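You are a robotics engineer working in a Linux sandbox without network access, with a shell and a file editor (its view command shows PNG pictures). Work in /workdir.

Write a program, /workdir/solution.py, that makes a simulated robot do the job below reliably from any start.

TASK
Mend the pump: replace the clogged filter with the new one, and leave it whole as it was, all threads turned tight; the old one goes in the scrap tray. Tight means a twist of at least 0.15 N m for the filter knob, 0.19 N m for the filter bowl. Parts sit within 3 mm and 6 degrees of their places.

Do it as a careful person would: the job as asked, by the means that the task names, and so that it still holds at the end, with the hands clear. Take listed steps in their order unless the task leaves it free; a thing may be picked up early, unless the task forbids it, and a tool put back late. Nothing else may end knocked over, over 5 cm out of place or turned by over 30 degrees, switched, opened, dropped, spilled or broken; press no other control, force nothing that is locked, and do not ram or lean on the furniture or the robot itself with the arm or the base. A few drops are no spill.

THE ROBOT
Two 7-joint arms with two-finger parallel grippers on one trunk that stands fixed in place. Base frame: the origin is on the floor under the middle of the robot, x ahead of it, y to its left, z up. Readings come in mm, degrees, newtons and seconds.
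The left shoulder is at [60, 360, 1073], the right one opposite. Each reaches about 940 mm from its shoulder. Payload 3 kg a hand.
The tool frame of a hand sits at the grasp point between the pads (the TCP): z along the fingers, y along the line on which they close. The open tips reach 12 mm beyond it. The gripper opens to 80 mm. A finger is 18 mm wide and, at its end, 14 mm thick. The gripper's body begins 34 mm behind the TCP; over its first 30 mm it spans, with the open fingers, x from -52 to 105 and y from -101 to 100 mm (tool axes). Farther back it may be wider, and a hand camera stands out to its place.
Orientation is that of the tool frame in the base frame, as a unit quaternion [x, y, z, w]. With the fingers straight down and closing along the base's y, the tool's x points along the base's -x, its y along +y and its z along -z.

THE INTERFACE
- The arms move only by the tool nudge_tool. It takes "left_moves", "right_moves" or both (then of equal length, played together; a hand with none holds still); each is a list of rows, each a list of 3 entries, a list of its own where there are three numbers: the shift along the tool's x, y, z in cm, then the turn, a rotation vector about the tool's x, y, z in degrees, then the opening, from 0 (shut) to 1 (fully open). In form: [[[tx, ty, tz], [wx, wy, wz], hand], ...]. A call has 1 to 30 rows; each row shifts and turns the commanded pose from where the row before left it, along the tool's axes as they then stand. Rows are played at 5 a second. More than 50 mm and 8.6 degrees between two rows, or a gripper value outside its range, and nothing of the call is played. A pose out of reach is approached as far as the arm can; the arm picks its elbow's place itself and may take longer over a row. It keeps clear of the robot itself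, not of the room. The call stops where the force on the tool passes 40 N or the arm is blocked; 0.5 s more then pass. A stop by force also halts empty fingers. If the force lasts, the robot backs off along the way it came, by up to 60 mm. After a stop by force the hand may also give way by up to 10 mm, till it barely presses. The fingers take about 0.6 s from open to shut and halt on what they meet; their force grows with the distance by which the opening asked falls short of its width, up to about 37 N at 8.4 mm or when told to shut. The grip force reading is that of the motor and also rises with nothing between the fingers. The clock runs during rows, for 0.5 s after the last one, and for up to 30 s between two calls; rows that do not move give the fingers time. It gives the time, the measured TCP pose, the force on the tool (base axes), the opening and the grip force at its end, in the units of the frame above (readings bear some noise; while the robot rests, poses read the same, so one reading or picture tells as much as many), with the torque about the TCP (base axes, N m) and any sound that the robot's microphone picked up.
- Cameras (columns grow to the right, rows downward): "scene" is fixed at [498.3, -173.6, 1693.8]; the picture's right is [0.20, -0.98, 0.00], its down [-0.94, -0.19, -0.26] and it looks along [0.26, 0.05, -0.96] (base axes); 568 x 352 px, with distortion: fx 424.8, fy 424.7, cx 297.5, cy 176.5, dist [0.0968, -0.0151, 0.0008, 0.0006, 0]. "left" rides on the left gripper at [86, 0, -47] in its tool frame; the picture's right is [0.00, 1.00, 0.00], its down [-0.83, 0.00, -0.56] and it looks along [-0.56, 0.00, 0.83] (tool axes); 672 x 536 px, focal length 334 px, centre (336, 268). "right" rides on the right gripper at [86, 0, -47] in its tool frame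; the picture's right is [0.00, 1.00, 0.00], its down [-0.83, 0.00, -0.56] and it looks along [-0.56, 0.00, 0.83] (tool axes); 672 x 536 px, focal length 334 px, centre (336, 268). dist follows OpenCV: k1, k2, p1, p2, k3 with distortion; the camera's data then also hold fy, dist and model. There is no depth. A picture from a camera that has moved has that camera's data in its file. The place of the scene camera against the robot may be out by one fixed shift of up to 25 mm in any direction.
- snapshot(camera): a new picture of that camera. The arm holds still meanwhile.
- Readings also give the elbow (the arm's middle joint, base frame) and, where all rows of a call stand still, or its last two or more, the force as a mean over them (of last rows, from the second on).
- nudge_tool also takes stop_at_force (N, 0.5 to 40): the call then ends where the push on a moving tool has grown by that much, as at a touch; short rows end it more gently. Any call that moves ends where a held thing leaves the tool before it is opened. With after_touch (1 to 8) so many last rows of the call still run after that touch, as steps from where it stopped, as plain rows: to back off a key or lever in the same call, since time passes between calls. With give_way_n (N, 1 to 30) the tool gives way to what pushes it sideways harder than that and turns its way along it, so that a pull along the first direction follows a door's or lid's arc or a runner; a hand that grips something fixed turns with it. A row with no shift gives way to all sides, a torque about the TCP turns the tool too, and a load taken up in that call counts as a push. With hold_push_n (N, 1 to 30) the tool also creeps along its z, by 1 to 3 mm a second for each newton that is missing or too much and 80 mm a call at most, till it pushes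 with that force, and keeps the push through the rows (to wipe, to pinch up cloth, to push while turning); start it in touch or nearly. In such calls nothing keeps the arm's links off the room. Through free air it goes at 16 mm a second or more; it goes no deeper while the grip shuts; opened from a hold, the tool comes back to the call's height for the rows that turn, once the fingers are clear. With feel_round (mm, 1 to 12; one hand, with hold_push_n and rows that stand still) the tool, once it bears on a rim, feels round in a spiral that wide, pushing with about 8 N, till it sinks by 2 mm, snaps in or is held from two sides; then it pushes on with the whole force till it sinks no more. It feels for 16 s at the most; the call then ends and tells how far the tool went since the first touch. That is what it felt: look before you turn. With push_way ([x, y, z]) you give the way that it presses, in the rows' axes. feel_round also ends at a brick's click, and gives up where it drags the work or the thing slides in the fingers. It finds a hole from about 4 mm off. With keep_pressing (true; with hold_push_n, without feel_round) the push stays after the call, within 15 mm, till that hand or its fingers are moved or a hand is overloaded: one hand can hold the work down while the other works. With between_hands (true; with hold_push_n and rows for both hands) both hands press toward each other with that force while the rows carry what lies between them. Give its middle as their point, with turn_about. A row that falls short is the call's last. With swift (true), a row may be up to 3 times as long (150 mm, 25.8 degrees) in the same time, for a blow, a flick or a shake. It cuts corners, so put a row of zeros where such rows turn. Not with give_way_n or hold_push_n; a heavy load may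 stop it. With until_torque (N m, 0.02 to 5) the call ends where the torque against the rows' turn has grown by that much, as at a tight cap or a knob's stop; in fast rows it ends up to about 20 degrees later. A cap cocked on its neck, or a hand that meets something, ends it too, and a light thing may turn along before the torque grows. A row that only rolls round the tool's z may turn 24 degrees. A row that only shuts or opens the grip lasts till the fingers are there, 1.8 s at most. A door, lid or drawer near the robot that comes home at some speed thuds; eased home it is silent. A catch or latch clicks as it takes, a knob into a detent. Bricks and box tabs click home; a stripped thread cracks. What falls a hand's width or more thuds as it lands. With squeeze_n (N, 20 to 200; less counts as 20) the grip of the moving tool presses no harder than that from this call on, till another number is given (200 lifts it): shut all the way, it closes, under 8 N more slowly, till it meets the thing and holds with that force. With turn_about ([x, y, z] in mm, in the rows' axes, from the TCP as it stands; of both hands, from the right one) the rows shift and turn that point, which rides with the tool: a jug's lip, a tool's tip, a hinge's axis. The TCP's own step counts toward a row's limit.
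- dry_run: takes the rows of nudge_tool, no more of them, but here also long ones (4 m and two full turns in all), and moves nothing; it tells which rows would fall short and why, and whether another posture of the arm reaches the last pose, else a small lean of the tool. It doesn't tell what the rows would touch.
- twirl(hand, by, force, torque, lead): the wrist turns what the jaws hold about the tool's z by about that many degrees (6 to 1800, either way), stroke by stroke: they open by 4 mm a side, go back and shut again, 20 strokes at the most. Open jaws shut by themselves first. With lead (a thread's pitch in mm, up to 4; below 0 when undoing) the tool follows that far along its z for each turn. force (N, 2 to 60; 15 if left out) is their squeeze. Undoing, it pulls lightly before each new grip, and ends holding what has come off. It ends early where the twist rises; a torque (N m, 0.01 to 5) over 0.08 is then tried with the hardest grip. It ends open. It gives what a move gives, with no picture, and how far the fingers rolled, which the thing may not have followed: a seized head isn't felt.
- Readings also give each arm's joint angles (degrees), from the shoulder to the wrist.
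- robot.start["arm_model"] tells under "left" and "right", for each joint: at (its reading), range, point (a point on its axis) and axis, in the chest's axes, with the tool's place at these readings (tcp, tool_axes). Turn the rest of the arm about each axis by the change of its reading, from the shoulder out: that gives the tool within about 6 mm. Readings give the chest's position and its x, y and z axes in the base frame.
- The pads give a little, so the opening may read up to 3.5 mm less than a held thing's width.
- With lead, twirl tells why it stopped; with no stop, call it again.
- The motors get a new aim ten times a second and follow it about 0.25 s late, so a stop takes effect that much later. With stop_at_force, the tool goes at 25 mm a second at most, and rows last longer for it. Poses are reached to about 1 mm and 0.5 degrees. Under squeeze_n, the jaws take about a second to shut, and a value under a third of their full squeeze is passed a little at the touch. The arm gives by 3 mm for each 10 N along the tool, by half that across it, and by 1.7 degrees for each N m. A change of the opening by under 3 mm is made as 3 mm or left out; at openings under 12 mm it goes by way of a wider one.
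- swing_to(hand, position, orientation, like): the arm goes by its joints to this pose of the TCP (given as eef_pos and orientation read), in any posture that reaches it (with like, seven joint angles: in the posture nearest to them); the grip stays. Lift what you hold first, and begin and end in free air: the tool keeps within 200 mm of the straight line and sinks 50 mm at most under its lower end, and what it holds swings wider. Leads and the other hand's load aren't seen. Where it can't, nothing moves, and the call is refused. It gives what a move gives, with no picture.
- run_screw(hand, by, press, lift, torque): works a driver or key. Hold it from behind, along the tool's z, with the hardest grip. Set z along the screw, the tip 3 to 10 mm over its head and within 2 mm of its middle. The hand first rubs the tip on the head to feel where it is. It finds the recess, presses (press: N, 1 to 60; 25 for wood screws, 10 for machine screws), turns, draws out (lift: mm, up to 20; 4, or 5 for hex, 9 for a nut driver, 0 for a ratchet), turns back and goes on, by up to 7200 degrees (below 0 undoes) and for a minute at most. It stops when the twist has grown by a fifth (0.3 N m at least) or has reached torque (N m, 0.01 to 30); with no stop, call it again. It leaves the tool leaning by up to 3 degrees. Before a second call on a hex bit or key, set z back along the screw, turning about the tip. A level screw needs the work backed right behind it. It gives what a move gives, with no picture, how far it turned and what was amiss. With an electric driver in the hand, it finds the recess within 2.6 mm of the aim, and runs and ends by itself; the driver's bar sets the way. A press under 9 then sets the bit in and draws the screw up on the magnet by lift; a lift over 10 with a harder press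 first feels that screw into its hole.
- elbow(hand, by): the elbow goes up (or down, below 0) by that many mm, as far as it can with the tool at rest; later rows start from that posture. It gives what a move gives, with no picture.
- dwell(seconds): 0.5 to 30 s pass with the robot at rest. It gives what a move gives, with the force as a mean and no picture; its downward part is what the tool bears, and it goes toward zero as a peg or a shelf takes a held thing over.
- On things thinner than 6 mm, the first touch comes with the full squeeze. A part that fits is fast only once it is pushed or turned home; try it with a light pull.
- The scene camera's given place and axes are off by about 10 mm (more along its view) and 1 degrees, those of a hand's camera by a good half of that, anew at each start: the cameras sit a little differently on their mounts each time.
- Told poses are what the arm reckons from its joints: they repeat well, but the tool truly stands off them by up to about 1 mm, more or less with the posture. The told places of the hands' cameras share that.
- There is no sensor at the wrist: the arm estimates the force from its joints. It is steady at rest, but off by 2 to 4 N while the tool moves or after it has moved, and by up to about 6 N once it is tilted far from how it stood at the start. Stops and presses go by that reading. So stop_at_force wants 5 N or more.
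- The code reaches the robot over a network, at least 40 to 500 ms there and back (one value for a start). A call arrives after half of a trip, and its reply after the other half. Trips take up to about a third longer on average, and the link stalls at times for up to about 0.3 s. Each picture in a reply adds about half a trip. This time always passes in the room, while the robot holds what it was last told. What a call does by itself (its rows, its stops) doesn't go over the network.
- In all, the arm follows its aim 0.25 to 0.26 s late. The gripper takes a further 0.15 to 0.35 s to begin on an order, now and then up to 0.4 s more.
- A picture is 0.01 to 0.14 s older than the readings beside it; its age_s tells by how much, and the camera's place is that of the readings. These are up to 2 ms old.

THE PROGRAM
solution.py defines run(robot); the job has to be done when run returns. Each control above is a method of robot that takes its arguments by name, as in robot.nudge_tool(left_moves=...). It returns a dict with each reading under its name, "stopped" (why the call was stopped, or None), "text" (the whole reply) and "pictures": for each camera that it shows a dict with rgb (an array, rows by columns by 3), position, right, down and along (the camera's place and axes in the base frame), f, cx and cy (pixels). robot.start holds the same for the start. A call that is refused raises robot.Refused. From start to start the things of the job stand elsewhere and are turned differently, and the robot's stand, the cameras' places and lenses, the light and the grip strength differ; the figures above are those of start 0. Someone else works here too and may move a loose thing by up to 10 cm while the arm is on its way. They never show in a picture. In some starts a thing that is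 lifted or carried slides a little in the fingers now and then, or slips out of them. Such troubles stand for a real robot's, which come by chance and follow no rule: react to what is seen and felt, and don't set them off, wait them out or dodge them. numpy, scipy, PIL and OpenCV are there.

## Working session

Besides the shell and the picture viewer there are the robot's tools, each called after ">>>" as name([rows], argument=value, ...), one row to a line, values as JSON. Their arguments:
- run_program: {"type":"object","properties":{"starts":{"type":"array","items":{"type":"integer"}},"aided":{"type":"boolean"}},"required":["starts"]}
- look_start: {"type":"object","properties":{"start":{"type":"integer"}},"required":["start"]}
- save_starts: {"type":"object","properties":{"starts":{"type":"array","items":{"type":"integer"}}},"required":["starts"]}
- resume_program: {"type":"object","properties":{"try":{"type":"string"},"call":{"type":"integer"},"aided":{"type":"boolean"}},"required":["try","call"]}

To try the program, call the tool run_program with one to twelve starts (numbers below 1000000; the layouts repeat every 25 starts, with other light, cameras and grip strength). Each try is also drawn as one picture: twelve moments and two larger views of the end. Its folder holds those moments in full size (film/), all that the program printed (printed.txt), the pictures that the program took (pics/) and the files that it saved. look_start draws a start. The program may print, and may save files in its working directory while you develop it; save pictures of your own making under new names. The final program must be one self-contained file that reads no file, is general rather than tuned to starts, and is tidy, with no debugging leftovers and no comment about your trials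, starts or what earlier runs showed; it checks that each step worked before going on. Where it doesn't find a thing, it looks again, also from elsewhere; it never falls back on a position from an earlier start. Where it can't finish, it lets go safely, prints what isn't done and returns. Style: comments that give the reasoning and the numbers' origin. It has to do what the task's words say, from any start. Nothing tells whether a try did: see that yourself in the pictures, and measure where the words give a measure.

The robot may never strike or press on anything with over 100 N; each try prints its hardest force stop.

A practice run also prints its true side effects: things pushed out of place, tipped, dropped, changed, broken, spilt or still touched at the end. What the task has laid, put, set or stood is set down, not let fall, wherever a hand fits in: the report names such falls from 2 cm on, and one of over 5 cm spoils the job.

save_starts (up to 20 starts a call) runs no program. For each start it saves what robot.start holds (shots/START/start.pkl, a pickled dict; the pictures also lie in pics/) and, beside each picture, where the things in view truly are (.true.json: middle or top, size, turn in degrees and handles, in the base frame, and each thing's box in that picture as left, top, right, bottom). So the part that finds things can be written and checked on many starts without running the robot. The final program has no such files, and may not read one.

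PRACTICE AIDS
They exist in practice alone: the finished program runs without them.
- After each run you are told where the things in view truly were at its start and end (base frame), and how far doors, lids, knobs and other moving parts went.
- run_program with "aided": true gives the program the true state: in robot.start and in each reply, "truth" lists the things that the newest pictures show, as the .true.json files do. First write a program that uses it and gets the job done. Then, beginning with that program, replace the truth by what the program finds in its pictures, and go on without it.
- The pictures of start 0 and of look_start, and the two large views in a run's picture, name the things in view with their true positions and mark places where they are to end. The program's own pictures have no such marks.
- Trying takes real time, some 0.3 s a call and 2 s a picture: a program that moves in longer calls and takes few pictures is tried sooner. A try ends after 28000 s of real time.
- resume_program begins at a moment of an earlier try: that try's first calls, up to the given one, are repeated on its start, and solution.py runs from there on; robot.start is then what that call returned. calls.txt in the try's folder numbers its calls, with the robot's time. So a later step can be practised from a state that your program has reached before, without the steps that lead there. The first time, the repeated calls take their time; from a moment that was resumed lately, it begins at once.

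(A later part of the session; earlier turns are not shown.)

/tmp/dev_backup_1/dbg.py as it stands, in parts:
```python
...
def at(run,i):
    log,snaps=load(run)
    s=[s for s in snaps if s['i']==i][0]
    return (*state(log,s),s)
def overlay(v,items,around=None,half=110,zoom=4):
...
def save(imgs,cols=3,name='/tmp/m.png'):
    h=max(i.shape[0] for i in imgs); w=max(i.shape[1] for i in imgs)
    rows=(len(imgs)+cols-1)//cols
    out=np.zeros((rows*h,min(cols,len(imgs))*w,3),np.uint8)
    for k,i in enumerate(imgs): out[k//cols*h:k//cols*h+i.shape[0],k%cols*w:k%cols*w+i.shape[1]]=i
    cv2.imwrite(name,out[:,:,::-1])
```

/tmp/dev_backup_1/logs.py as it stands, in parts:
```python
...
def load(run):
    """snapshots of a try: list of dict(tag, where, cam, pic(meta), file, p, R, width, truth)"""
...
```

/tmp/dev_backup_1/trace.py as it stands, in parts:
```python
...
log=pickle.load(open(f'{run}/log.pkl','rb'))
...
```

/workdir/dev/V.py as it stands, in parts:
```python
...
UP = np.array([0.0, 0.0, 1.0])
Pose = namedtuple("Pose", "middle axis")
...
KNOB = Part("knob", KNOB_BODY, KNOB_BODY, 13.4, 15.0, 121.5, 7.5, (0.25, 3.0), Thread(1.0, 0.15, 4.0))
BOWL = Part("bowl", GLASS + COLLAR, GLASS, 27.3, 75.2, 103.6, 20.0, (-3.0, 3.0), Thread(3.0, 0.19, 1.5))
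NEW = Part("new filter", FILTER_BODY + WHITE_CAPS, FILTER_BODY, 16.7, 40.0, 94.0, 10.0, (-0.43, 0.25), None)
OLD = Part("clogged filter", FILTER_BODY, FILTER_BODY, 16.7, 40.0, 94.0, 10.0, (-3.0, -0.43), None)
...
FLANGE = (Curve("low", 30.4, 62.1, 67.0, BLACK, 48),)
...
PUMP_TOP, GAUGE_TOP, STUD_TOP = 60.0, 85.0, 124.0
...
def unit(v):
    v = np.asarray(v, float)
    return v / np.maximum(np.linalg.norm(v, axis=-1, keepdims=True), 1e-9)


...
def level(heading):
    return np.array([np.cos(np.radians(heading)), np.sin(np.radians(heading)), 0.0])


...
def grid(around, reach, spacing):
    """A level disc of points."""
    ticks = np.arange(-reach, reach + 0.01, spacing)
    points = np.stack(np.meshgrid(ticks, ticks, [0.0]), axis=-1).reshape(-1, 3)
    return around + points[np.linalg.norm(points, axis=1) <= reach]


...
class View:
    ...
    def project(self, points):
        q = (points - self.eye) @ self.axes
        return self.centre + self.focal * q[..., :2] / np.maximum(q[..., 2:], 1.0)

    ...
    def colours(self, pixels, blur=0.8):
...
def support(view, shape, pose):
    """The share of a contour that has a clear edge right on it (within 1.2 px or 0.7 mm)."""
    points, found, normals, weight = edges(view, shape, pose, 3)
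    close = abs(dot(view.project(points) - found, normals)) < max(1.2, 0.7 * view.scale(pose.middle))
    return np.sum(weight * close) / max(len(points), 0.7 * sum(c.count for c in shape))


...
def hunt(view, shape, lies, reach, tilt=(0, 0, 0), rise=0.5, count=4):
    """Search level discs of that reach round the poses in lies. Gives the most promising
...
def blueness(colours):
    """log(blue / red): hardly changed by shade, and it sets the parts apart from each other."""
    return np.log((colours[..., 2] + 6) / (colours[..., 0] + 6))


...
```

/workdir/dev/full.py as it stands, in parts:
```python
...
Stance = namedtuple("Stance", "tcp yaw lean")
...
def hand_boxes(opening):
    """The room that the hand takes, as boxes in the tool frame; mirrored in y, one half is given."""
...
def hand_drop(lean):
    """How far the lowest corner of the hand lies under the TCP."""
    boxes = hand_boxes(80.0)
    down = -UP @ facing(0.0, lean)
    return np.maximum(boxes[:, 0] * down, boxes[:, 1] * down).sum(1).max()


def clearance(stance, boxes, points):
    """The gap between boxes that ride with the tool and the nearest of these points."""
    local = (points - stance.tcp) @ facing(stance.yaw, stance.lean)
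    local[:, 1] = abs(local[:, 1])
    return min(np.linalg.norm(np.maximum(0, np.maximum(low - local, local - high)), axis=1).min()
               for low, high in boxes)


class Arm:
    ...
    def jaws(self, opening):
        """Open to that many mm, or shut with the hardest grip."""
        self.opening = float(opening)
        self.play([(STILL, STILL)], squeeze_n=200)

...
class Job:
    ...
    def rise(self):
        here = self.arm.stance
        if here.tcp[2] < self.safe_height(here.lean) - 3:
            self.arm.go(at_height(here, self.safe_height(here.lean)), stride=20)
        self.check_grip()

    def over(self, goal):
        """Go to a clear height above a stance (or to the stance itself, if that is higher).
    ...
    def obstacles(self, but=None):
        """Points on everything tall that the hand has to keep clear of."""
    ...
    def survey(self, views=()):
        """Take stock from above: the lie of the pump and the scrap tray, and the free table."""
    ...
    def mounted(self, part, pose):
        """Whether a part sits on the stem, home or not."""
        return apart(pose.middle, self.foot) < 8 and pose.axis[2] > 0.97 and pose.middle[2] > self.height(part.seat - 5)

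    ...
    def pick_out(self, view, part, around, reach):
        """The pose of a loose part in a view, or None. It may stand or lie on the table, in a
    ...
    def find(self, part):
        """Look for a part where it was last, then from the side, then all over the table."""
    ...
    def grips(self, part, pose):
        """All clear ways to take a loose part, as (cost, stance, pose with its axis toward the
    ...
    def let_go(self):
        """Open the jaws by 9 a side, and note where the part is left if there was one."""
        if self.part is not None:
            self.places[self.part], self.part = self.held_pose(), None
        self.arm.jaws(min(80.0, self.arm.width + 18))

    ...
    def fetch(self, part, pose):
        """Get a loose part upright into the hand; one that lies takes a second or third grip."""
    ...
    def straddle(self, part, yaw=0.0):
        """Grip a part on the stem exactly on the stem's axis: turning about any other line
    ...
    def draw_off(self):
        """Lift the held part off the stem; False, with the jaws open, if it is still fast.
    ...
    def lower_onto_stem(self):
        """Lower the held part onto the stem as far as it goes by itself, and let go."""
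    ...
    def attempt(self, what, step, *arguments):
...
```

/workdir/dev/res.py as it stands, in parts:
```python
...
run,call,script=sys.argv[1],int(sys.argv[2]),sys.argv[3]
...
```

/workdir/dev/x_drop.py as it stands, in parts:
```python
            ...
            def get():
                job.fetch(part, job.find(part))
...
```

```bash
cd /workdir && cat dev/x_drop.py; cat dev/b.sh; python3 dev/trace.py runs/023_start22 | grep -E "jaws<take|let_go|line_up|rise<draw" | cut -c1-150; python3 - <<'E'
import pickle,glob
# natural slips seen so far: where
import numpy as np
for r in sorted(glob.glob('/workdir/runs/0[12]*_start*')):
    try: log=pickle.load(open(r+'/log.pkl','rb'))
    except Exception: continue
    for i,(n,kw,rep) in enumerate(log):
        if 'left the tool' in (rep.get('stopped') or ''):
            j=kw.get('_job') or {}
            print(r[14:],i,j.get('part'),kw.get('_tag','')[:50],None if j.get('foot') is None else (np.array(rep['right_eef_pos'])-j['foot']).round())
E
```

```text
def _truth(robot, name):
    rep = robot.snapshot(camera="scene")
    for t in rep.get("truth") or []:
        if t["name"] == name:
            return t
def body(job, robot):
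    job.survey()
    names = {KNOB: "filter knob", NEW: "filter", BOWL: "filter bowl"}
    for part, n in PLAN:
        for k in range(n):
            def get():
                job.fetch(part, job.find(part))
            t0 = job.arm.reply["clock"]
            if not job.attempt("fetch", get):
                print("FAILED", part.name); break
            took = job.arm.reply["clock"] - t0
            job.over(Stance(np.array([660.0, -330.0, 0]), 0.0, 0.0))
            a = job.arm
            # let go in the middle of a sideways move
            rows = [[[0, -V, 0], [0, 0, 0], 0.0]] * 2 + [[[0, -V, 0], [0, 0, 0], 1.0]] * 3
            a.reply = robot.nudge_tool(right_moves=rows); a.opening = 80.0
            job.places[part] = job.held_pose(); job.part = None
            a.call("dwell", seconds=2); at = a.tcp
            job.over(Stance(OUTLOOKS[1], 0.0, 0.0))
            t = _truth(robot, names[part])
            print(part.name, f"fetch {took:.0f}s; dropped before", at.round(), "->", t and (t["centre"], t["tilt"]))
PLAN = [(KNOB, 5), (NEW, 4), (BOWL, 4)]; V = 2.5
#!/bin/sh
cd /workdir; dev/mk.sh; cat dev/full.py $1 dev/log_tail.py > solution.py; python3 -m py_compile solution.py && echo built
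34 nudge jaws<take<straddle<unscrew<take_off t=64 p=[ 748.9 -152.9  864.6] y=-0 l=0 w=54.8
39 nudge go<rise<draw_off<unscrew<take_off t=122 p=[ 747.8 -153.9  941.3] y=-130 l=1 w=54.8
45 nudge jaws<let_go<set_down<park<take_off t=136 p=[ 649.5 -280.5  798. ] y=-0 l=0 w=72.8
57 nudge jaws<take<straddle<unscrew<take_off t=150 p=[ 748.2 -153.1  869.5] y=-0 l=0 w=26.4
67 nudge jaws<take<straddle<unscrew<take_off t=236 p=[ 747.7 -153.2  871.9] y=0 l=1 w=27.0
76 nudge jaws<take<straddle<unscrew<take_off t=319 p=[ 748.6 -153.6  874.9] y=-0 l=0 w=26.7
80 nudge go<rise<draw_off<unscrew<take_off t=345 p=[ 747.5 -153.   898.2] y=-130 l=0 w=27.0
86 nudge jaws<let_go<set_down<park<take_off t=359 p=[ 650.3 -481.   755.4] y=0 l=0 w=44.7
99 nudge jaws<take<straddle<scrap t=379 p=[ 748.4 -153.2  844. ] y=0 l=0 w=33.3
101 nudge go<rise<draw_off<scrap t=382 p=[ 747.9 -153.8  912. ] y=0 l=0 w=33.3
113 nudge jaws<let_go<set_down<scrap t=393 p=[740.9 100.6 776.3] y=3 l=10 w=51.3
129 nudge jaws<take<pick_up<fetch<put_on t=414 p=[ 775.7 -422.   774.7] y=-0 l=0 w=33.6
130 nudge go<over<line_up<lower_onto_stem<put_on t=419 p=[ 746.3 -154.3  913.2] y=0 l=0 w=33.6
131 nudge go<line_up<lower_onto_stem<put_on t=420 p=[ 747.8 -153.   912.7] y=0 l=0 w=33.6
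132 snaps line_up<lower_onto_stem<put_on foot=[ 748.2 -153.5  740.7] P[763,-120,802]y-115 N[748,-153,902] K[650,-480,747] B[649,-280,777] O[746,101,76
137 nudge jaws<let_go<lower_onto_stem<put_on t=429 p=[ 748.8 -152.8  844.4] y=0 l=0 w=51.6
150 nudge jaws<take<pick_up<fetch<put_on t=445 p=[ 650.5 -480.9  755.7] y=0 l=0 w=27.0
151 nudge go<over<line_up<lower_onto_stem<put_on t=451 p=[ 748.3 -154.6  897. ] y=0 l=0 w=27.0
152 nudge go<line_up<lower_onto_stem<put_on t=452 p=[ 749.  -153.2  898.2] y=0 l=0 w=27.0
153 snaps line_up<lower_onto_stem<put_on foot=[ 748.3 -153.7  740.7] P[763,-120,802]y-115 N[749,-153,834] K[748,-153,890] B[649,-280,777] O[746,101,76
158 nudge jaws<let_go<lower_onto_stem<put_on t=458 p=[ 748.8 -153.6  875.6] y=0 l=0 w=44.9
167 nudge jaws<take<straddle<screw_home<put_on t=467 p=[ 748.5 -153.6  875.6] y=-0 l=1 w=27.0
184 nudge jaws<take<straddle<screw_home<put_on t=555 p=[ 748.3 -153.6  872.8] y=0 l=0 w=26.1
202 nudge jaws<take<straddle<screw_home<put_on t=644 p=[ 747.9 -153.6  869.4] y=0 l=1 w=26.4
220 nudge jaws<take<straddle<tighten<put_on t=694 p=[ 748.1 -153.5  868.8] y=120 l=0 w=26.1
223 nudge jaws<let_go<tighten<put_on t=698 p=[ 748.1 -153.5  868.9] y=108 l=0 w=44.1
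237 nudge jaws<take<pick_up<fetch<put_on t=716 p=[ 648.3 -281.6  798.9] y=-0 l=0 w=54.8
238 nudge go<over<line_up<lower_onto_stem<put_on t=720 p=[ 747.8 -152.6  939.9] y=0 l=0 w=54.8
239 nudge go<line_up<lower_onto_stem<put_on t=721 p=[ 747.8 -153.7  940.9] y=-0 l=0 w=54.8
240 snaps line_up<lower_onto_stem<put_on foot=[ 747.8 -153.7  740.7] P[763,-120,802]y-115 N[748,-153,834] K[748,-153,861] B[748,-154,920]t1 O[746,101,
243 nudge jaws<let_go<lower_onto_stem<put_on t=728 p=[ 747.4 -153.3  871.1] y=-0 l=0 w=72.8
250 nudge jaws<take<straddle<screw_home<put_on t=737 p=[ 748.1 -153.8  870. ] y=-0 l=0 w=54.8
267 nudge jaws<take<straddle<tighten<put_on t=824 p=[ 748.3 -154.1  864.3] y=120 l=0 w=55.1
271 nudge jaws<let_go<tighten<put_on t=827 p=[ 748.2 -154.   864.2] y=112 l=0 w=73.1
011_start1 68 None grip old None
011_start9 20 None off filter bowl None
021_start17 93 knob go<set_down<park<take_off [-223.   12.   97.]
021_start9 61 bowl go<rise<draw_off<unscrew<take_off [  1.   0. 200.]
021_start9 75 bowl go<rise<draw_off<unscrew<take_off [ -0.   1. 200.]
023_start17 186 knob go<over<line_up<lower_onto_stem<put_on [ -86. -299.   67.]
```

```bash
cd /workdir && cat > dev/x_drop2.py <<'E'
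NAMES = {KNOB: "filter knob", NEW: "filter", BOWL: "filter bowl", OLD: "clogged filter"}
def _where(job, robot, part):
    rep = robot.snapshot(camera="right"); T = {t["name"]: t for t in rep["truth"]}
    if NAMES[part] not in T:
        T.update({t["name"]: t for t in robot.snapshot(camera="scene")["truth"]})
    t = T.get(NAMES[part]); p = T.get("vacuum therapy pump")
    return (t and ((np.array(t["centre"]) - job.foot).round().tolist(), t["tilt"])), p and (p["centre"][:2], p["yaw"])
def body(job, robot):
    part, held = job.part, job.held; a = job.arm
    job.survey()
    def place():
        pose = job.find(part)
        if not job.mounted(part, pose):
            job.fetch(part, pose); job.lower_onto_stem()
    for off, way in PLAN:
        job.over(Stance(job.foot + off * level(job.heading + way), 0.0, 0.0))
        a.jaws(80); a.opening = 0.0; a.jaws(0) if False else None
        a.opening = 80.0; job.let_go(); a.call("dwell", seconds=2); job.rise()
        print(f"drop {off}/{way}:", _where(job, robot, part)); t0 = a.reply["clock"]
        if not job.attempt("place", place):
            print("FAILED"); break
        job.rise(); print(f"   after {a.reply['clock'] - t0:.0f}s:", _where(job, robot, part))
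        if not job.attempt("lift", job.unscrew if part.thread else lambda p: (job.straddle(p), job.draw_off()), part):
            print("FAILED to lift"); break
E
(cat dev/x_drop2.py; echo 'PLAN=[(0,0),(3,90),(6,180),(10,0),(15,90),(22,0),(30,0),(45,0),(80,10),(35,180)]') > /tmp/x.py; python3 dev/res.py 023_start22 152 /tmp/x.py
```

```text
built from go<line_up<lower_onto_stem<put_on
```

>>> resume_program(try="023_start22", call=152, aided=true)

```text
start 22: the program ran to its end; ended at 646 s after 119 calls; force stops 0; side effects: none; picture: runs/033_start22/film.png
truly, at the start (base frame, mm): vacuum therapy pump middle [764.0, -120.0, 802.0], turned -115.0 degrees; filter middle [776.0, -421.0, 764.0], turned -82.0 degrees; filter knob middle [749.0, -153.0, 861.0], turned -115.0 degrees; filter bowl middle [749.0, -153.0, 844.0], turned -115.0 degrees; clogged filter middle [749.0, -153.0, 834.0], turned -115.0 degrees; scrap top [776.0, 102.0, 744.0], turned -64.0 degrees; scrap tray middle [776.0, 102.0, 754.0], turned -64.0 degrees
truly, at the end (base frame, mm): vacuum therapy pump middle [763.0, -120.0, 802.0], turned -115.0 degrees; filter middle [748.0, -153.0, 834.0], turned -80.0 degrees; filter knob middle [713.0, -133.0, 812.0], turned -39.0 degrees; filter bowl middle [649.0, -280.0, 777.0], turned 65.0 degrees; clogged filter middle [746.0, 101.0, 764.0], turned -112.0 degrees; scrap top [776.0, 102.0, 744.0], turned -64.0 degrees; spares tray middle [826.0, -383.0, 746.0], turned -82.0 degrees
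drop 0/0: (([-0.0, 1.0, 126.0], 0), ([763.0, -120.0], -115.0))
   after 1s: (([-0.0, 1.0, 126.0], 0), ([763.0, -120.0], -115.0))
drop 3/90: (([-35.0, 21.0, 71.0], 169), ([763.0, -120.0], -115.0))
Trying to place: the pump's stem is not to be seen.
Trying to place: there is no clear way for the hand to get there.
Trying to place: the pump's stem is not to be seen.
Trying to place: there is no clear way for the hand to get there.
Trying to place: the pump's stem is not to be seen.
Trying to place: there is no clear way for the hand to get there.
FAILED
```

```bash
cd /workdir && python3 dev/trace.py runs/033_start22 | cut -c1-190 | sed -n 14,60p; ls runs/033_start22/pics | head -30; cat dev/dbg.py
```

```text
13 nudge go<over<visit_stem<find<place<body t=484 p=[ 748.2 -154.   930.8] y=0 l=1 w=79.8
14 snaps visit_stem<find<place<body foot=[ 748.3 -153.7  740.7] P[763,-120,802]y-115 N[749,-153,834] K[748,-153,867] B[649,-280,777] O[746,101,764]
15 snaps _where<body foot=None P[763,-120,802]y-115 N[749,-153,834] K[748,-153,867] B[649,-280,777] O[746,101,764]
16 nudge go<over<visit_stem<straddle<unscrew<body t=486 p=[ 748.5 -154.   930.9] y=0 l=0 w=79.8
17 snaps visit_stem<straddle<unscrew<body foot=[ 748.  -153.7  740.7] P[763,-120,802]y-115 N[749,-153,834] K[748,-153,867] B[649,-280,777] O[746,101,764]
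18 nudge go<straddle<unscrew<body t=487 p=[ 747.5 -153.6  895.3] y=-0 l=0 w=48.7
19 nudge feel<take<straddle<unscrew<body t=489 p=[ 747.6 -153.6  874.1] y=-0 l=0 w=48.7
20 nudge go<take<straddle<unscrew<body t=490 p=[ 748.2 -153.6  874.6] y=-0 l=0 w=48.7
21 nudge jaws<take<straddle<unscrew<body t=492 p=[ 748.1 -153.4  875.4] y=0 l=0 w=26.7
22 nudge feel<draw_off<unscrew<body t=496 p=[ 748.9 -153.4  880.6] y=0 l=0 w=26.7
23 nudge feel<draw_off<unscrew<body t=497 p=[ 748.4 -153.7  886.5] y=-0 l=0 w=26.7
24 nudge go<rise<draw_off<unscrew<body t=498 p=[ 748.4 -153.6  898.7] y=-0 l=0 w=26.7
25 nudge go<over<body t=498 p=[ 745.4 -153.   898.8] y=0 l=0 w=26.7
26 nudge jaws<body t=500 p=[ 745.4 -152.6  898.6] y=-0 l=0 w=80.0
27 nudge jaws<let_go<body t=501 p=[ 745.5 -152.6  898.6] y=-0 l=0 w=80.0
28 dwell body t=503 p=[ 745.5 -152.6  898.6] y=-0 l=0 w=80.0
29 nudge go<rise<body t=504 p=[ 745.3 -152.9  930.3] y=0 l=0 w=80.0
30 snaps _where<body foot=None P[763,-120,802]y-115 N[748,-153,834] K[713,-133,812]t169 B[649,-280,777] O[746,101,764]
31 nudge go<over<visit_stem<find<place<body t=505 p=[ 748.2 -153.6  931.1] y=0 l=0 w=80.0
32 snaps visit_stem<find<place<body foot=[ 747.9 -153.7  740.7] P[763,-120,802]y-115 N[748,-153,834] K[713,-133,812]t169 B[649,-280,777] O[746,101,764]
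33 nudge go<over<visit_stem<find<place<body t=507 p=[ 590.5 -188.9 1060.5] y=0 l=0 w=80.0
34 snaps visit_stem<find<place<body foot=[ 747.9 -153.7  740.7] P[763,-120,802]y-115 N[748,-153,834] K[713,-133,812]t169 B[649,-280,777] O[746,101,764]
35 nudge go<over<visit_stem<find<place<body t=510 p=[ 748.3 -154.   930.5] y=-0 l=0 w=80.0
36 snaps visit_stem<find<place<body foot=[ 747.9 -153.7  740.7] P[763,-120,802]y-115 N[748,-153,834] K[713,-133,812]t169 B[649,-280,777] O[746,101,764]
37 nudge go<over<visit_stem<find<place<body t=513 p=[ 558.1 -479.8 1059.9] y=-0 l=0 w=80.0
38 snaps visit_stem<find<place<body foot=[ 747.9 -153.7  740.7] P[763,-120,802]y-115 N[748,-153,834] K[713,-133,812]t169 B[649,-280,777] O[746,101,764]
39 nudge go<over<visit_stem<find<place<body t=517 p=[ 746.7 -154.4  929.8] y=0 l=0 w=80.0
40 snaps visit_stem<find<place<body foot=[ 747.1 -154.   740.7] P[763,-120,802]y-115 N[748,-153,834] K[713,-133,812]t169 B[649,-280,777] O[746,101,764]
41 nudge go<over<visit_stem<find<place<body t=521 p=[ 560.2   39.9 1061.2] y=0 l=0 w=80.0
42 snaps visit_stem<find<place<body foot=[ 747.1 -154.   740.7] P[763,-120,802]y-115 N[748,-153,834] K[713,-133,812]t169 B[649,-280,777] O[746,101,764]
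43 nudge go<over<visit_stem<find<place<body t=524 p=[ 747.6 -154.3  930.9] y=0 l=0 w=80.0
44 snaps visit_stem<find<place<body foot=[ 747.1 -154.   740.7] P[763,-120,802]y-115 N[748,-153,834] K[713,-133,812]t169 B[649,-280,777] O[746,101,764]
45 nudge go<over<visit_stem<find<place<body t=526 p=[ 699.  -329.7 1059.3] y=-0 l=0 w=80.0
46 snaps visit_stem<find<place<body foot=[ 747.1 -154.   740.7] P[763,-120,802]y-115 N[748,-153,834] K[713,-133,812]t169 B[649,-280,777] O[746,101,764]
47 nudge go<over<visit_stem<find<place<body t=528 p=[ 748.1 -154.3  932.3] y=-0 l=0 w=80.0
48 snaps visit_stem<find<place<body foot=[ 747.8 -154.   740.7] P[763,-120,802]y-115 N[748,-153,834] K[713,-133,812]t169 B[649,-280,777] O[746,101,764]
49 nudge go<over<visit_stem<find<place<body t=531 p=[ 590.9 -190.2 1060.1] y=-0 l=0 w=80.0
50 snaps visit_stem<find<place<body foot=[ 747.8 -154.   740.7] P[763,-120,802]y-115 N[748,-153,834] K[713,-133,812]t169 B[649,-280,777] O[746,101,764]
51 nudge go<over<visit_stem<find<place<body t=534 p=[ 746.4 -153.9  930.5] y=0 l=0 w=80.0
52 snaps visit_stem<find<place<body foot=[ 747.8 -154.   740.7] P[763,-120,802]y-115 N[748,-153,834] K[713,-133,812]t169 B[649,-280,777] O[746,101,764]
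53 nudge go<over<visit_stem<find<place<body t=537 p=[ 557.8 -478.9 1059.8] y=-0 l=0 w=80.0
54 snaps visit_stem<find<place<body foot=[ 747.8 -154.   740.7] P[763,-120,802]y-115 N[748,-153,834] K[713,-133,812]t169 B[649,-280,777] O[746,101,764]
55 dwell recover<body t=540 p=[ 557.9 -478.8 1060.2] y=-0 l=0 w=80.0
56 nudge jaws<let_go<recover<body t=540 p=[ 557.9 -478.8 1060.1] y=-0 l=0 w=80.0
57 nudge go<over<find<place<body t=544 p=[ 590.8 -190.5 1058.8] y=-0 l=0 w=80.0
58 snaps find<place<body foot=[ 747.5 -153.9  740.7] P[763,-120,802]y-115 N[748,-153,834] K[713,-133,812]t169 B[649,-280,777] O[746,101,764]
59 dwell recover<body t=551 p=[ 590.8 -190.5 1058.8] y=-0 l=0 w=80.0
177_right.json
177_right.png
180_right.json
180_right.png
188_right.json
188_right.png
190_right.json
190_right.png
191_right.json
191_right.png
193_right.json
193_right.png
207_right.json
207_right.png
209_right.json
209_right.png
211_right.json
211_right.png
213_right.json
213_right.png
215_right.json
215_right.png
217_right.json
217_right.png
219_right.json
219_right.png
221_right.json
221_right.png
224_right.json
224_right.png
"""rebuild a View + Job state from a logged snapshot"""
import sys; sys.path.insert(0,'/workdir/dev')
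import numpy as np, cv2
import full as F
from full import *
from logs import load, rgb
np.set_printoptions(precision=2,suppress=True,linewidth=200)
PARTS={p.name:p for p in (KNOB,BOWL,NEW,OLD)}
class Dummy:
    start={}
def state(log,s):
    j=log[s['i']][1].get('_job')
    job=Job(Dummy())
    job.foot=None if j['foot'] is None else j['foot'].copy(); job.heading=j['heading']; job.tray=j['tray']; job.arm.mount[:]=j['mount']
    job.part=PARTS.get(j['part']); job.held=j['held'] and Pose(*j['held']); job.places={PARTS[k]:Pose(*v) for k,v in j['places'].items()}
    pic=dict(s['pic']); pic['rgb']=rgb(s)
    v=View(pic,job.arm.mount,s['p'],s['R'],s['width'])
    return job,v
def at(run,i):
    log,snaps=load(run)
    s=[s for s in snaps if s['i']==i][0]
    return (*state(log,s),s)
def overlay(v,items,around=None,half=110,zoom=4):
    img=np.clip(v.rgb,0,255).astype(np.uint8)
    c=v.project(around if around is not None else items[0][1].middle)
    x0,y0=int(c[0])-half,int(c[1])-half
    pad=cv2.copyMakeBorder(img,1000,1000,1000,1000,cv2.BORDER_CONSTANT)
    crop=cv2.resize(pad[y0+1000:y0+1000+2*half,x0+1000:x0+1000+2*half],None,fx=zoom,fy=zoom,interpolation=cv2.INTER_CUBIC)
    cols=[(255,0,0),(0,255,0),(255,255,0),(0,255,255),(255,0,255)]
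    for k,(shape,pose) in enumerate(items):
        pts,px,n,shown,keys=drawn(v,shape,pose)
        for p in px[shown]:
            cv2.circle(crop,(int((p[0]-x0+0.5)*zoom),int((p[1]-y0+0.5)*zoom)),2,cols[k%5],-1)
    return crop
def save(imgs,cols=3,name='/tmp/m.png'):
    h=max(i.shape[0] for i in imgs); w=max(i.shape[1] for i in imgs)
    rows=(len(imgs)+cols-1)//cols
    out=np.zeros((rows*h,min(cols,len(imgs))*w,3),np.uint8)
    for k,i in enumerate(imgs): out[k//cols*h:k//cols*h+i.shape[0],k%cols*w:k%cols*w+i.shape[1]]=i
    cv2.imwrite(name,out[:,:,::-1])
```

```bash
cd /workdir && cat dev/logs.py; python3 dev/trace.py runs/033_start22 | cut -c1-120 | sed -n 60,72p; cat > /tmp/t.py <<'E'
from dbg import *
ims=[]
for i in (30,32,34,36):
    job,v,s=at('033_start22',i if i!=30 else 17)
    res=hunt(v,FLANGE,[Pose(job.foot,UP)],10,rise=0.3)
    print(i,[(round(q,2),(p.middle-job.foot).round(1)) for q,p in res])
    pose=res[0][1]
    ring = pose.middle + PUMP_TOP * UP + 38 * unit(grid(0, 1, 0.25) + 1e-3 * (v.eye - pose.middle) * [1, 1, 0])
    print('  white',np.median(blueness(v.colours(v.project(ring)))))
    ims.append(overlay(v,[(FLANGE,pose)],job.foot+65*UP,half=120 if i!=34 else 60,zoom=2 if i!=34 else 4))
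save(ims,2)
E
dev/py /tmp/t.py
```

```text
import pickle,glob,cv2,numpy as np,os
from scipy.spatial.transform import Rotation as Rot
def load(run):
    """snapshots of a try: list of dict(tag, where, cam, pic(meta), file, p, R, width, truth)"""
    log=pickle.load(open(f'{run}/log.pkl','rb'))
    files=sorted(f for f in glob.glob(f'{run}/pics/*.png') if not os.path.basename(f).startswith('000_'))
    files.sort(key=lambda f:int(os.path.basename(f).split('_')[0]))
    out=[];last=log[0][2];k=0
    for i,(name,kw,rep) in enumerate(log):
        if 'clock' in rep: last=rep
        if name=='snapshot':
            cam=kw['camera']; side='left' if cam=='left' else 'right'
            out.append(dict(i=i,tag=kw.get('_tag'),where=kw.get('_where'),cam=cam,pic=rep['pictures'][cam],file=files[k],p=np.array(last[side+'_eef_pos']),R=Rot.from_quat(last[side+'_orientation']).as_matrix(),width=last[side+'_width'],truth={t['name']:t for t in rep.get('truth') or []},run=run)); k+=1
    assert k==len(files),(k,len(files))
    return log,out
def rgb(s): return cv2.imread(s['file'])[:,:,::-1].copy()
59 dwell recover<body t=551 p=[ 590.8 -190.5 1058.8] y=-0 l=0 w=80.0
60 nudge jaws<let_go<recover<body t=553 p=[ 590.8 -190.5 1058.8] y=-0 l=0 w=80.0
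61 nudge go<over<visit_stem<find<place<body t=554 p=[ 747.8 -153.4  931.4] y=-0 l=0 w=80.0
62 snaps visit_stem<find<place<body foot=[ 747.5 -153.9  740.7] P[763,-120,802]y-115 N[748,-153,834] K[713,-133,812]t169
63 nudge go<over<visit_stem<find<place<body t=557 p=[ 590.3 -189.8 1057.9] y=-0 l=0 w=80.0
64 snaps visit_stem<find<place<body foot=[ 747.5 -153.9  740.7] P[763,-120,802]y-115 N[748,-153,834] K[713,-133,812]t169
65 nudge go<over<visit_stem<find<place<body t=560 p=[ 746.5 -154.3  932. ] y=-0 l=0 w=80.0
66 snaps visit_stem<find<place<body foot=[ 747.5 -153.9  740.7] P[763,-120,802]y-115 N[748,-153,834] K[713,-133,812]t169
67 nudge go<over<visit_stem<find<place<body t=565 p=[ 562.8 -481.1 1059.7] y=0 l=0 w=80.0
68 nudge go<over<visit_stem<find<place<body t=566 p=[ 560.3 -480.  1060.8] y=0 l=0 w=80.0
69 snaps visit_stem<find<place<body foot=[ 747.5 -153.9  740.7] P[763,-120,802]y-115 N[748,-153,834] K[713,-133,812]t169
70 nudge go<over<visit_stem<find<place<body t=569 p=[ 746.4 -153.9  929.5] y=0 l=1 w=80.0
71 snaps visit_stem<find<place<body foot=[ 747.3 -153.7  740.7] P[763,-120,802]y-115 N[748,-153,834] K[713,-133,812]t169Traceback (most recent call last):
  File "/tmp/t.py", line 4, in <module>
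    job,v,s=at('033_start22',i if i!=30 else 17)
            ~~^^^^^^^^^^^^^^^^^^^^^^^^^^^^^^^^^^
  File "/workdir/dev/dbg.py", line 20, in at
    log,snaps=load(run)
              ~~~~^^^^^
  File "/workdir/dev/logs.py", line 5, in load
    log=pickle.load(open(f'{run}/log.pkl','rb'))
                    ~~~~^^^^^^^^^^^^^^^^^^^^^^^
FileNotFoundError: [Errno 2] No such file or directory: '033_start22/log.pkl'
```

```bash
cd /workdir && sed -i "s#'033_start22'#'/workdir/runs/033_start22'#" /tmp/t.py && dev/py /tmp/t.py
```

```text
30 [(np.float64(1.0), array([-0.1, -0.1,  0. ]))]
  white -0.21768393
32 [(np.float64(0.7), array([-0.1,  0.3, -0. ]))]
  white -0.22355586
34 [(np.float64(0.7), array([-0.3,  0.3, -0. ]))]
  white -0.047231697
36 [(np.float64(0.68), array([ 0.1,  0.1, -0. ]))]
  white -0.22685128
```

View /tmp/m.png

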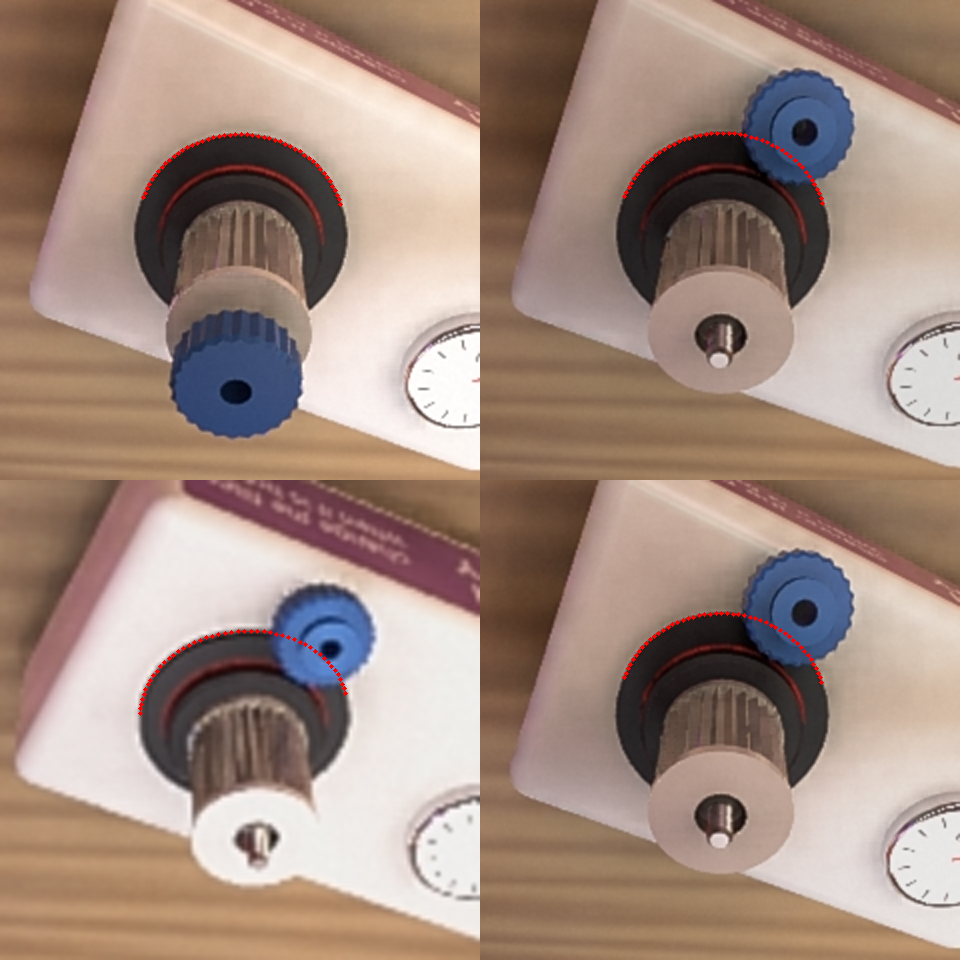

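```bash
cd /workdir && cat > /tmp/t.py <<'E'
from dbg import *
R='/workdir/runs/033_start22'
for i in (58,32):
    job,v,s=at(R,i)
    pose=job.pick_out(v,KNOB,v.tcp+40*level(0),330)
    print(i,pose and (pose.middle-job.foot,pose.axis,support(v,KNOB.shape,pose)), job.heading, {k.name:(p.middle-job.foot) for k,p in job.places.items()})
    if pose is None: continue
    for c,st,p in sorted(job.grips(KNOB,pose),key=lambda c:c[0])[:8]: print('  ',round(c),st.yaw,st.lean,st.tcp-job.foot)
    points, boxes = job.obstacles(but=KNOB), hand_boxes(2 * KNOB.radius + 24)
    for lean in (0,15,30,45,-22):
        print(lean,[int(clearance(Stance(pose.middle+7.5*UP,yaw,lean),boxes,points)) for yaw in range(-75,215,15)], round(hand_drop(lean),1))
E
dev/py /tmp/t.py; python3 dev/trace.py runs/033_start22 | grep -n dry
```

```text
58 (array([-32.3 ,  19.93,  67.21]), array([0., 0., 1.]), np.float64(0.9264705882352942)) 66 {'bowl': array([ -98.41, -126.65,   37.03]), 'clogged filter': array([ -0.22, 254.92,  22.15]), 'new filter': array([ 1.06,  0.53, 93.2 ])}
0 [0, 0, 0, 0, 0, 0, 0, 0, 0, 0, 0, 0, 0, 0, 0, 0, 0, 0, 0, 0] 12.1
15 [0, 0, 0, 0, 0, 0, 0, 0, 0, 0, 0, 0, 0, 0, 0, 0, 0, 0, 0, 0] 14.3
30 [0, 0, 0, 0, 0, 0, 0, 0, 0, 0, 0, 0, 0, 0, 0, 0, 0, 0, 0, 0] 15.5
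45 [0, 0, 0, 0, 0, 0, 0, 0, 0, 0, 0, 0, 0, 0, 0, 0, 0, 0, 0, 0] 15.6
-22 [0, 0, 0, 0, 0, 0, 0, 0, 0, 0, 0, 0, 0, 0, 0, 0, 0, 0, 0, 0] 15.0
32 (array([-32.69,  20.51,  67.32]), array([ 0.,  0., -1.]), np.float64(0.7285444837695545)) 66 {'bowl': array([ -98.82, -126.83,   37.03]), 'clogged filter': array([ -0.63, 254.74,  22.15]), 'new filter': array([ 1.06,  0.53, 93.2 ])}
0 [0, 0, 0, 0, 0, 0, 0, 0, 0, 0, 0, 0, 0, 0, 0, 0, 0, 0, 0, 0] 12.1
15 [0, 0, 0, 0, 0, 0, 0, 0, 0, 0, 0, 0, 0, 0, 0, 0, 0, 0, 0, 0] 14.3
30 [0, 0, 0, 0, 0, 0, 0, 0, 0, 0, 0, 0, 0, 0, 0, 0, 0, 0, 0, 0] 15.5
45 [0, 0, 0, 0, 0, 0, 0, 0, 0, 0, 0, 0, 0, 0, 0, 0, 0, 0, 0, 0] 15.6
-22 [0, 0, 0, 0, 0, 0, 0, 0, 0, 0, 0, 0, 0, 0, 0, 0, 0, 0, 0, 0] 15.0
```

```bash
cd /workdir && cat > /tmp/t.py <<'E'
from dbg import *
from logs import load
ims=[]
def top(v,job,z,half=140,s=2.5):
    a,c=np.meshgrid(np.arange(-80,150,1/s),np.arange(90,-90,-1/s))
    P=job.foot+z*UP+a[...,None]*level(job.heading)+c[...,None]*level(job.heading+90)
    im=np.clip(v.colours(v.project(P),0.5),0,255).astype(np.uint8).copy()
    for k in range(-60,150,20): cv2.line(im,(int((k+80)*s),0),(int((k+80)*s),8),(255,0,0),1); cv2.putText(im,str(k),(int((k+80)*s)-8,20),0,0.35,(255,0,0))
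    for k in range(-80,90,20): cv2.line(im,(0,int((90-k)*s)),(8,int((90-k)*s)),(255,0,0),1); cv2.putText(im,str(k),(10,int((90-k)*s)+4),0,0.35,(255,0,0))
    return im
R='/workdir/runs/033_start22'
for i in (34,38,42,46):
    job,v,s=at(R,i); ims.append(top(v,job,60))
save(ims,2)
E
dev/py /tmp/t.py
```

```text
(no output)
```

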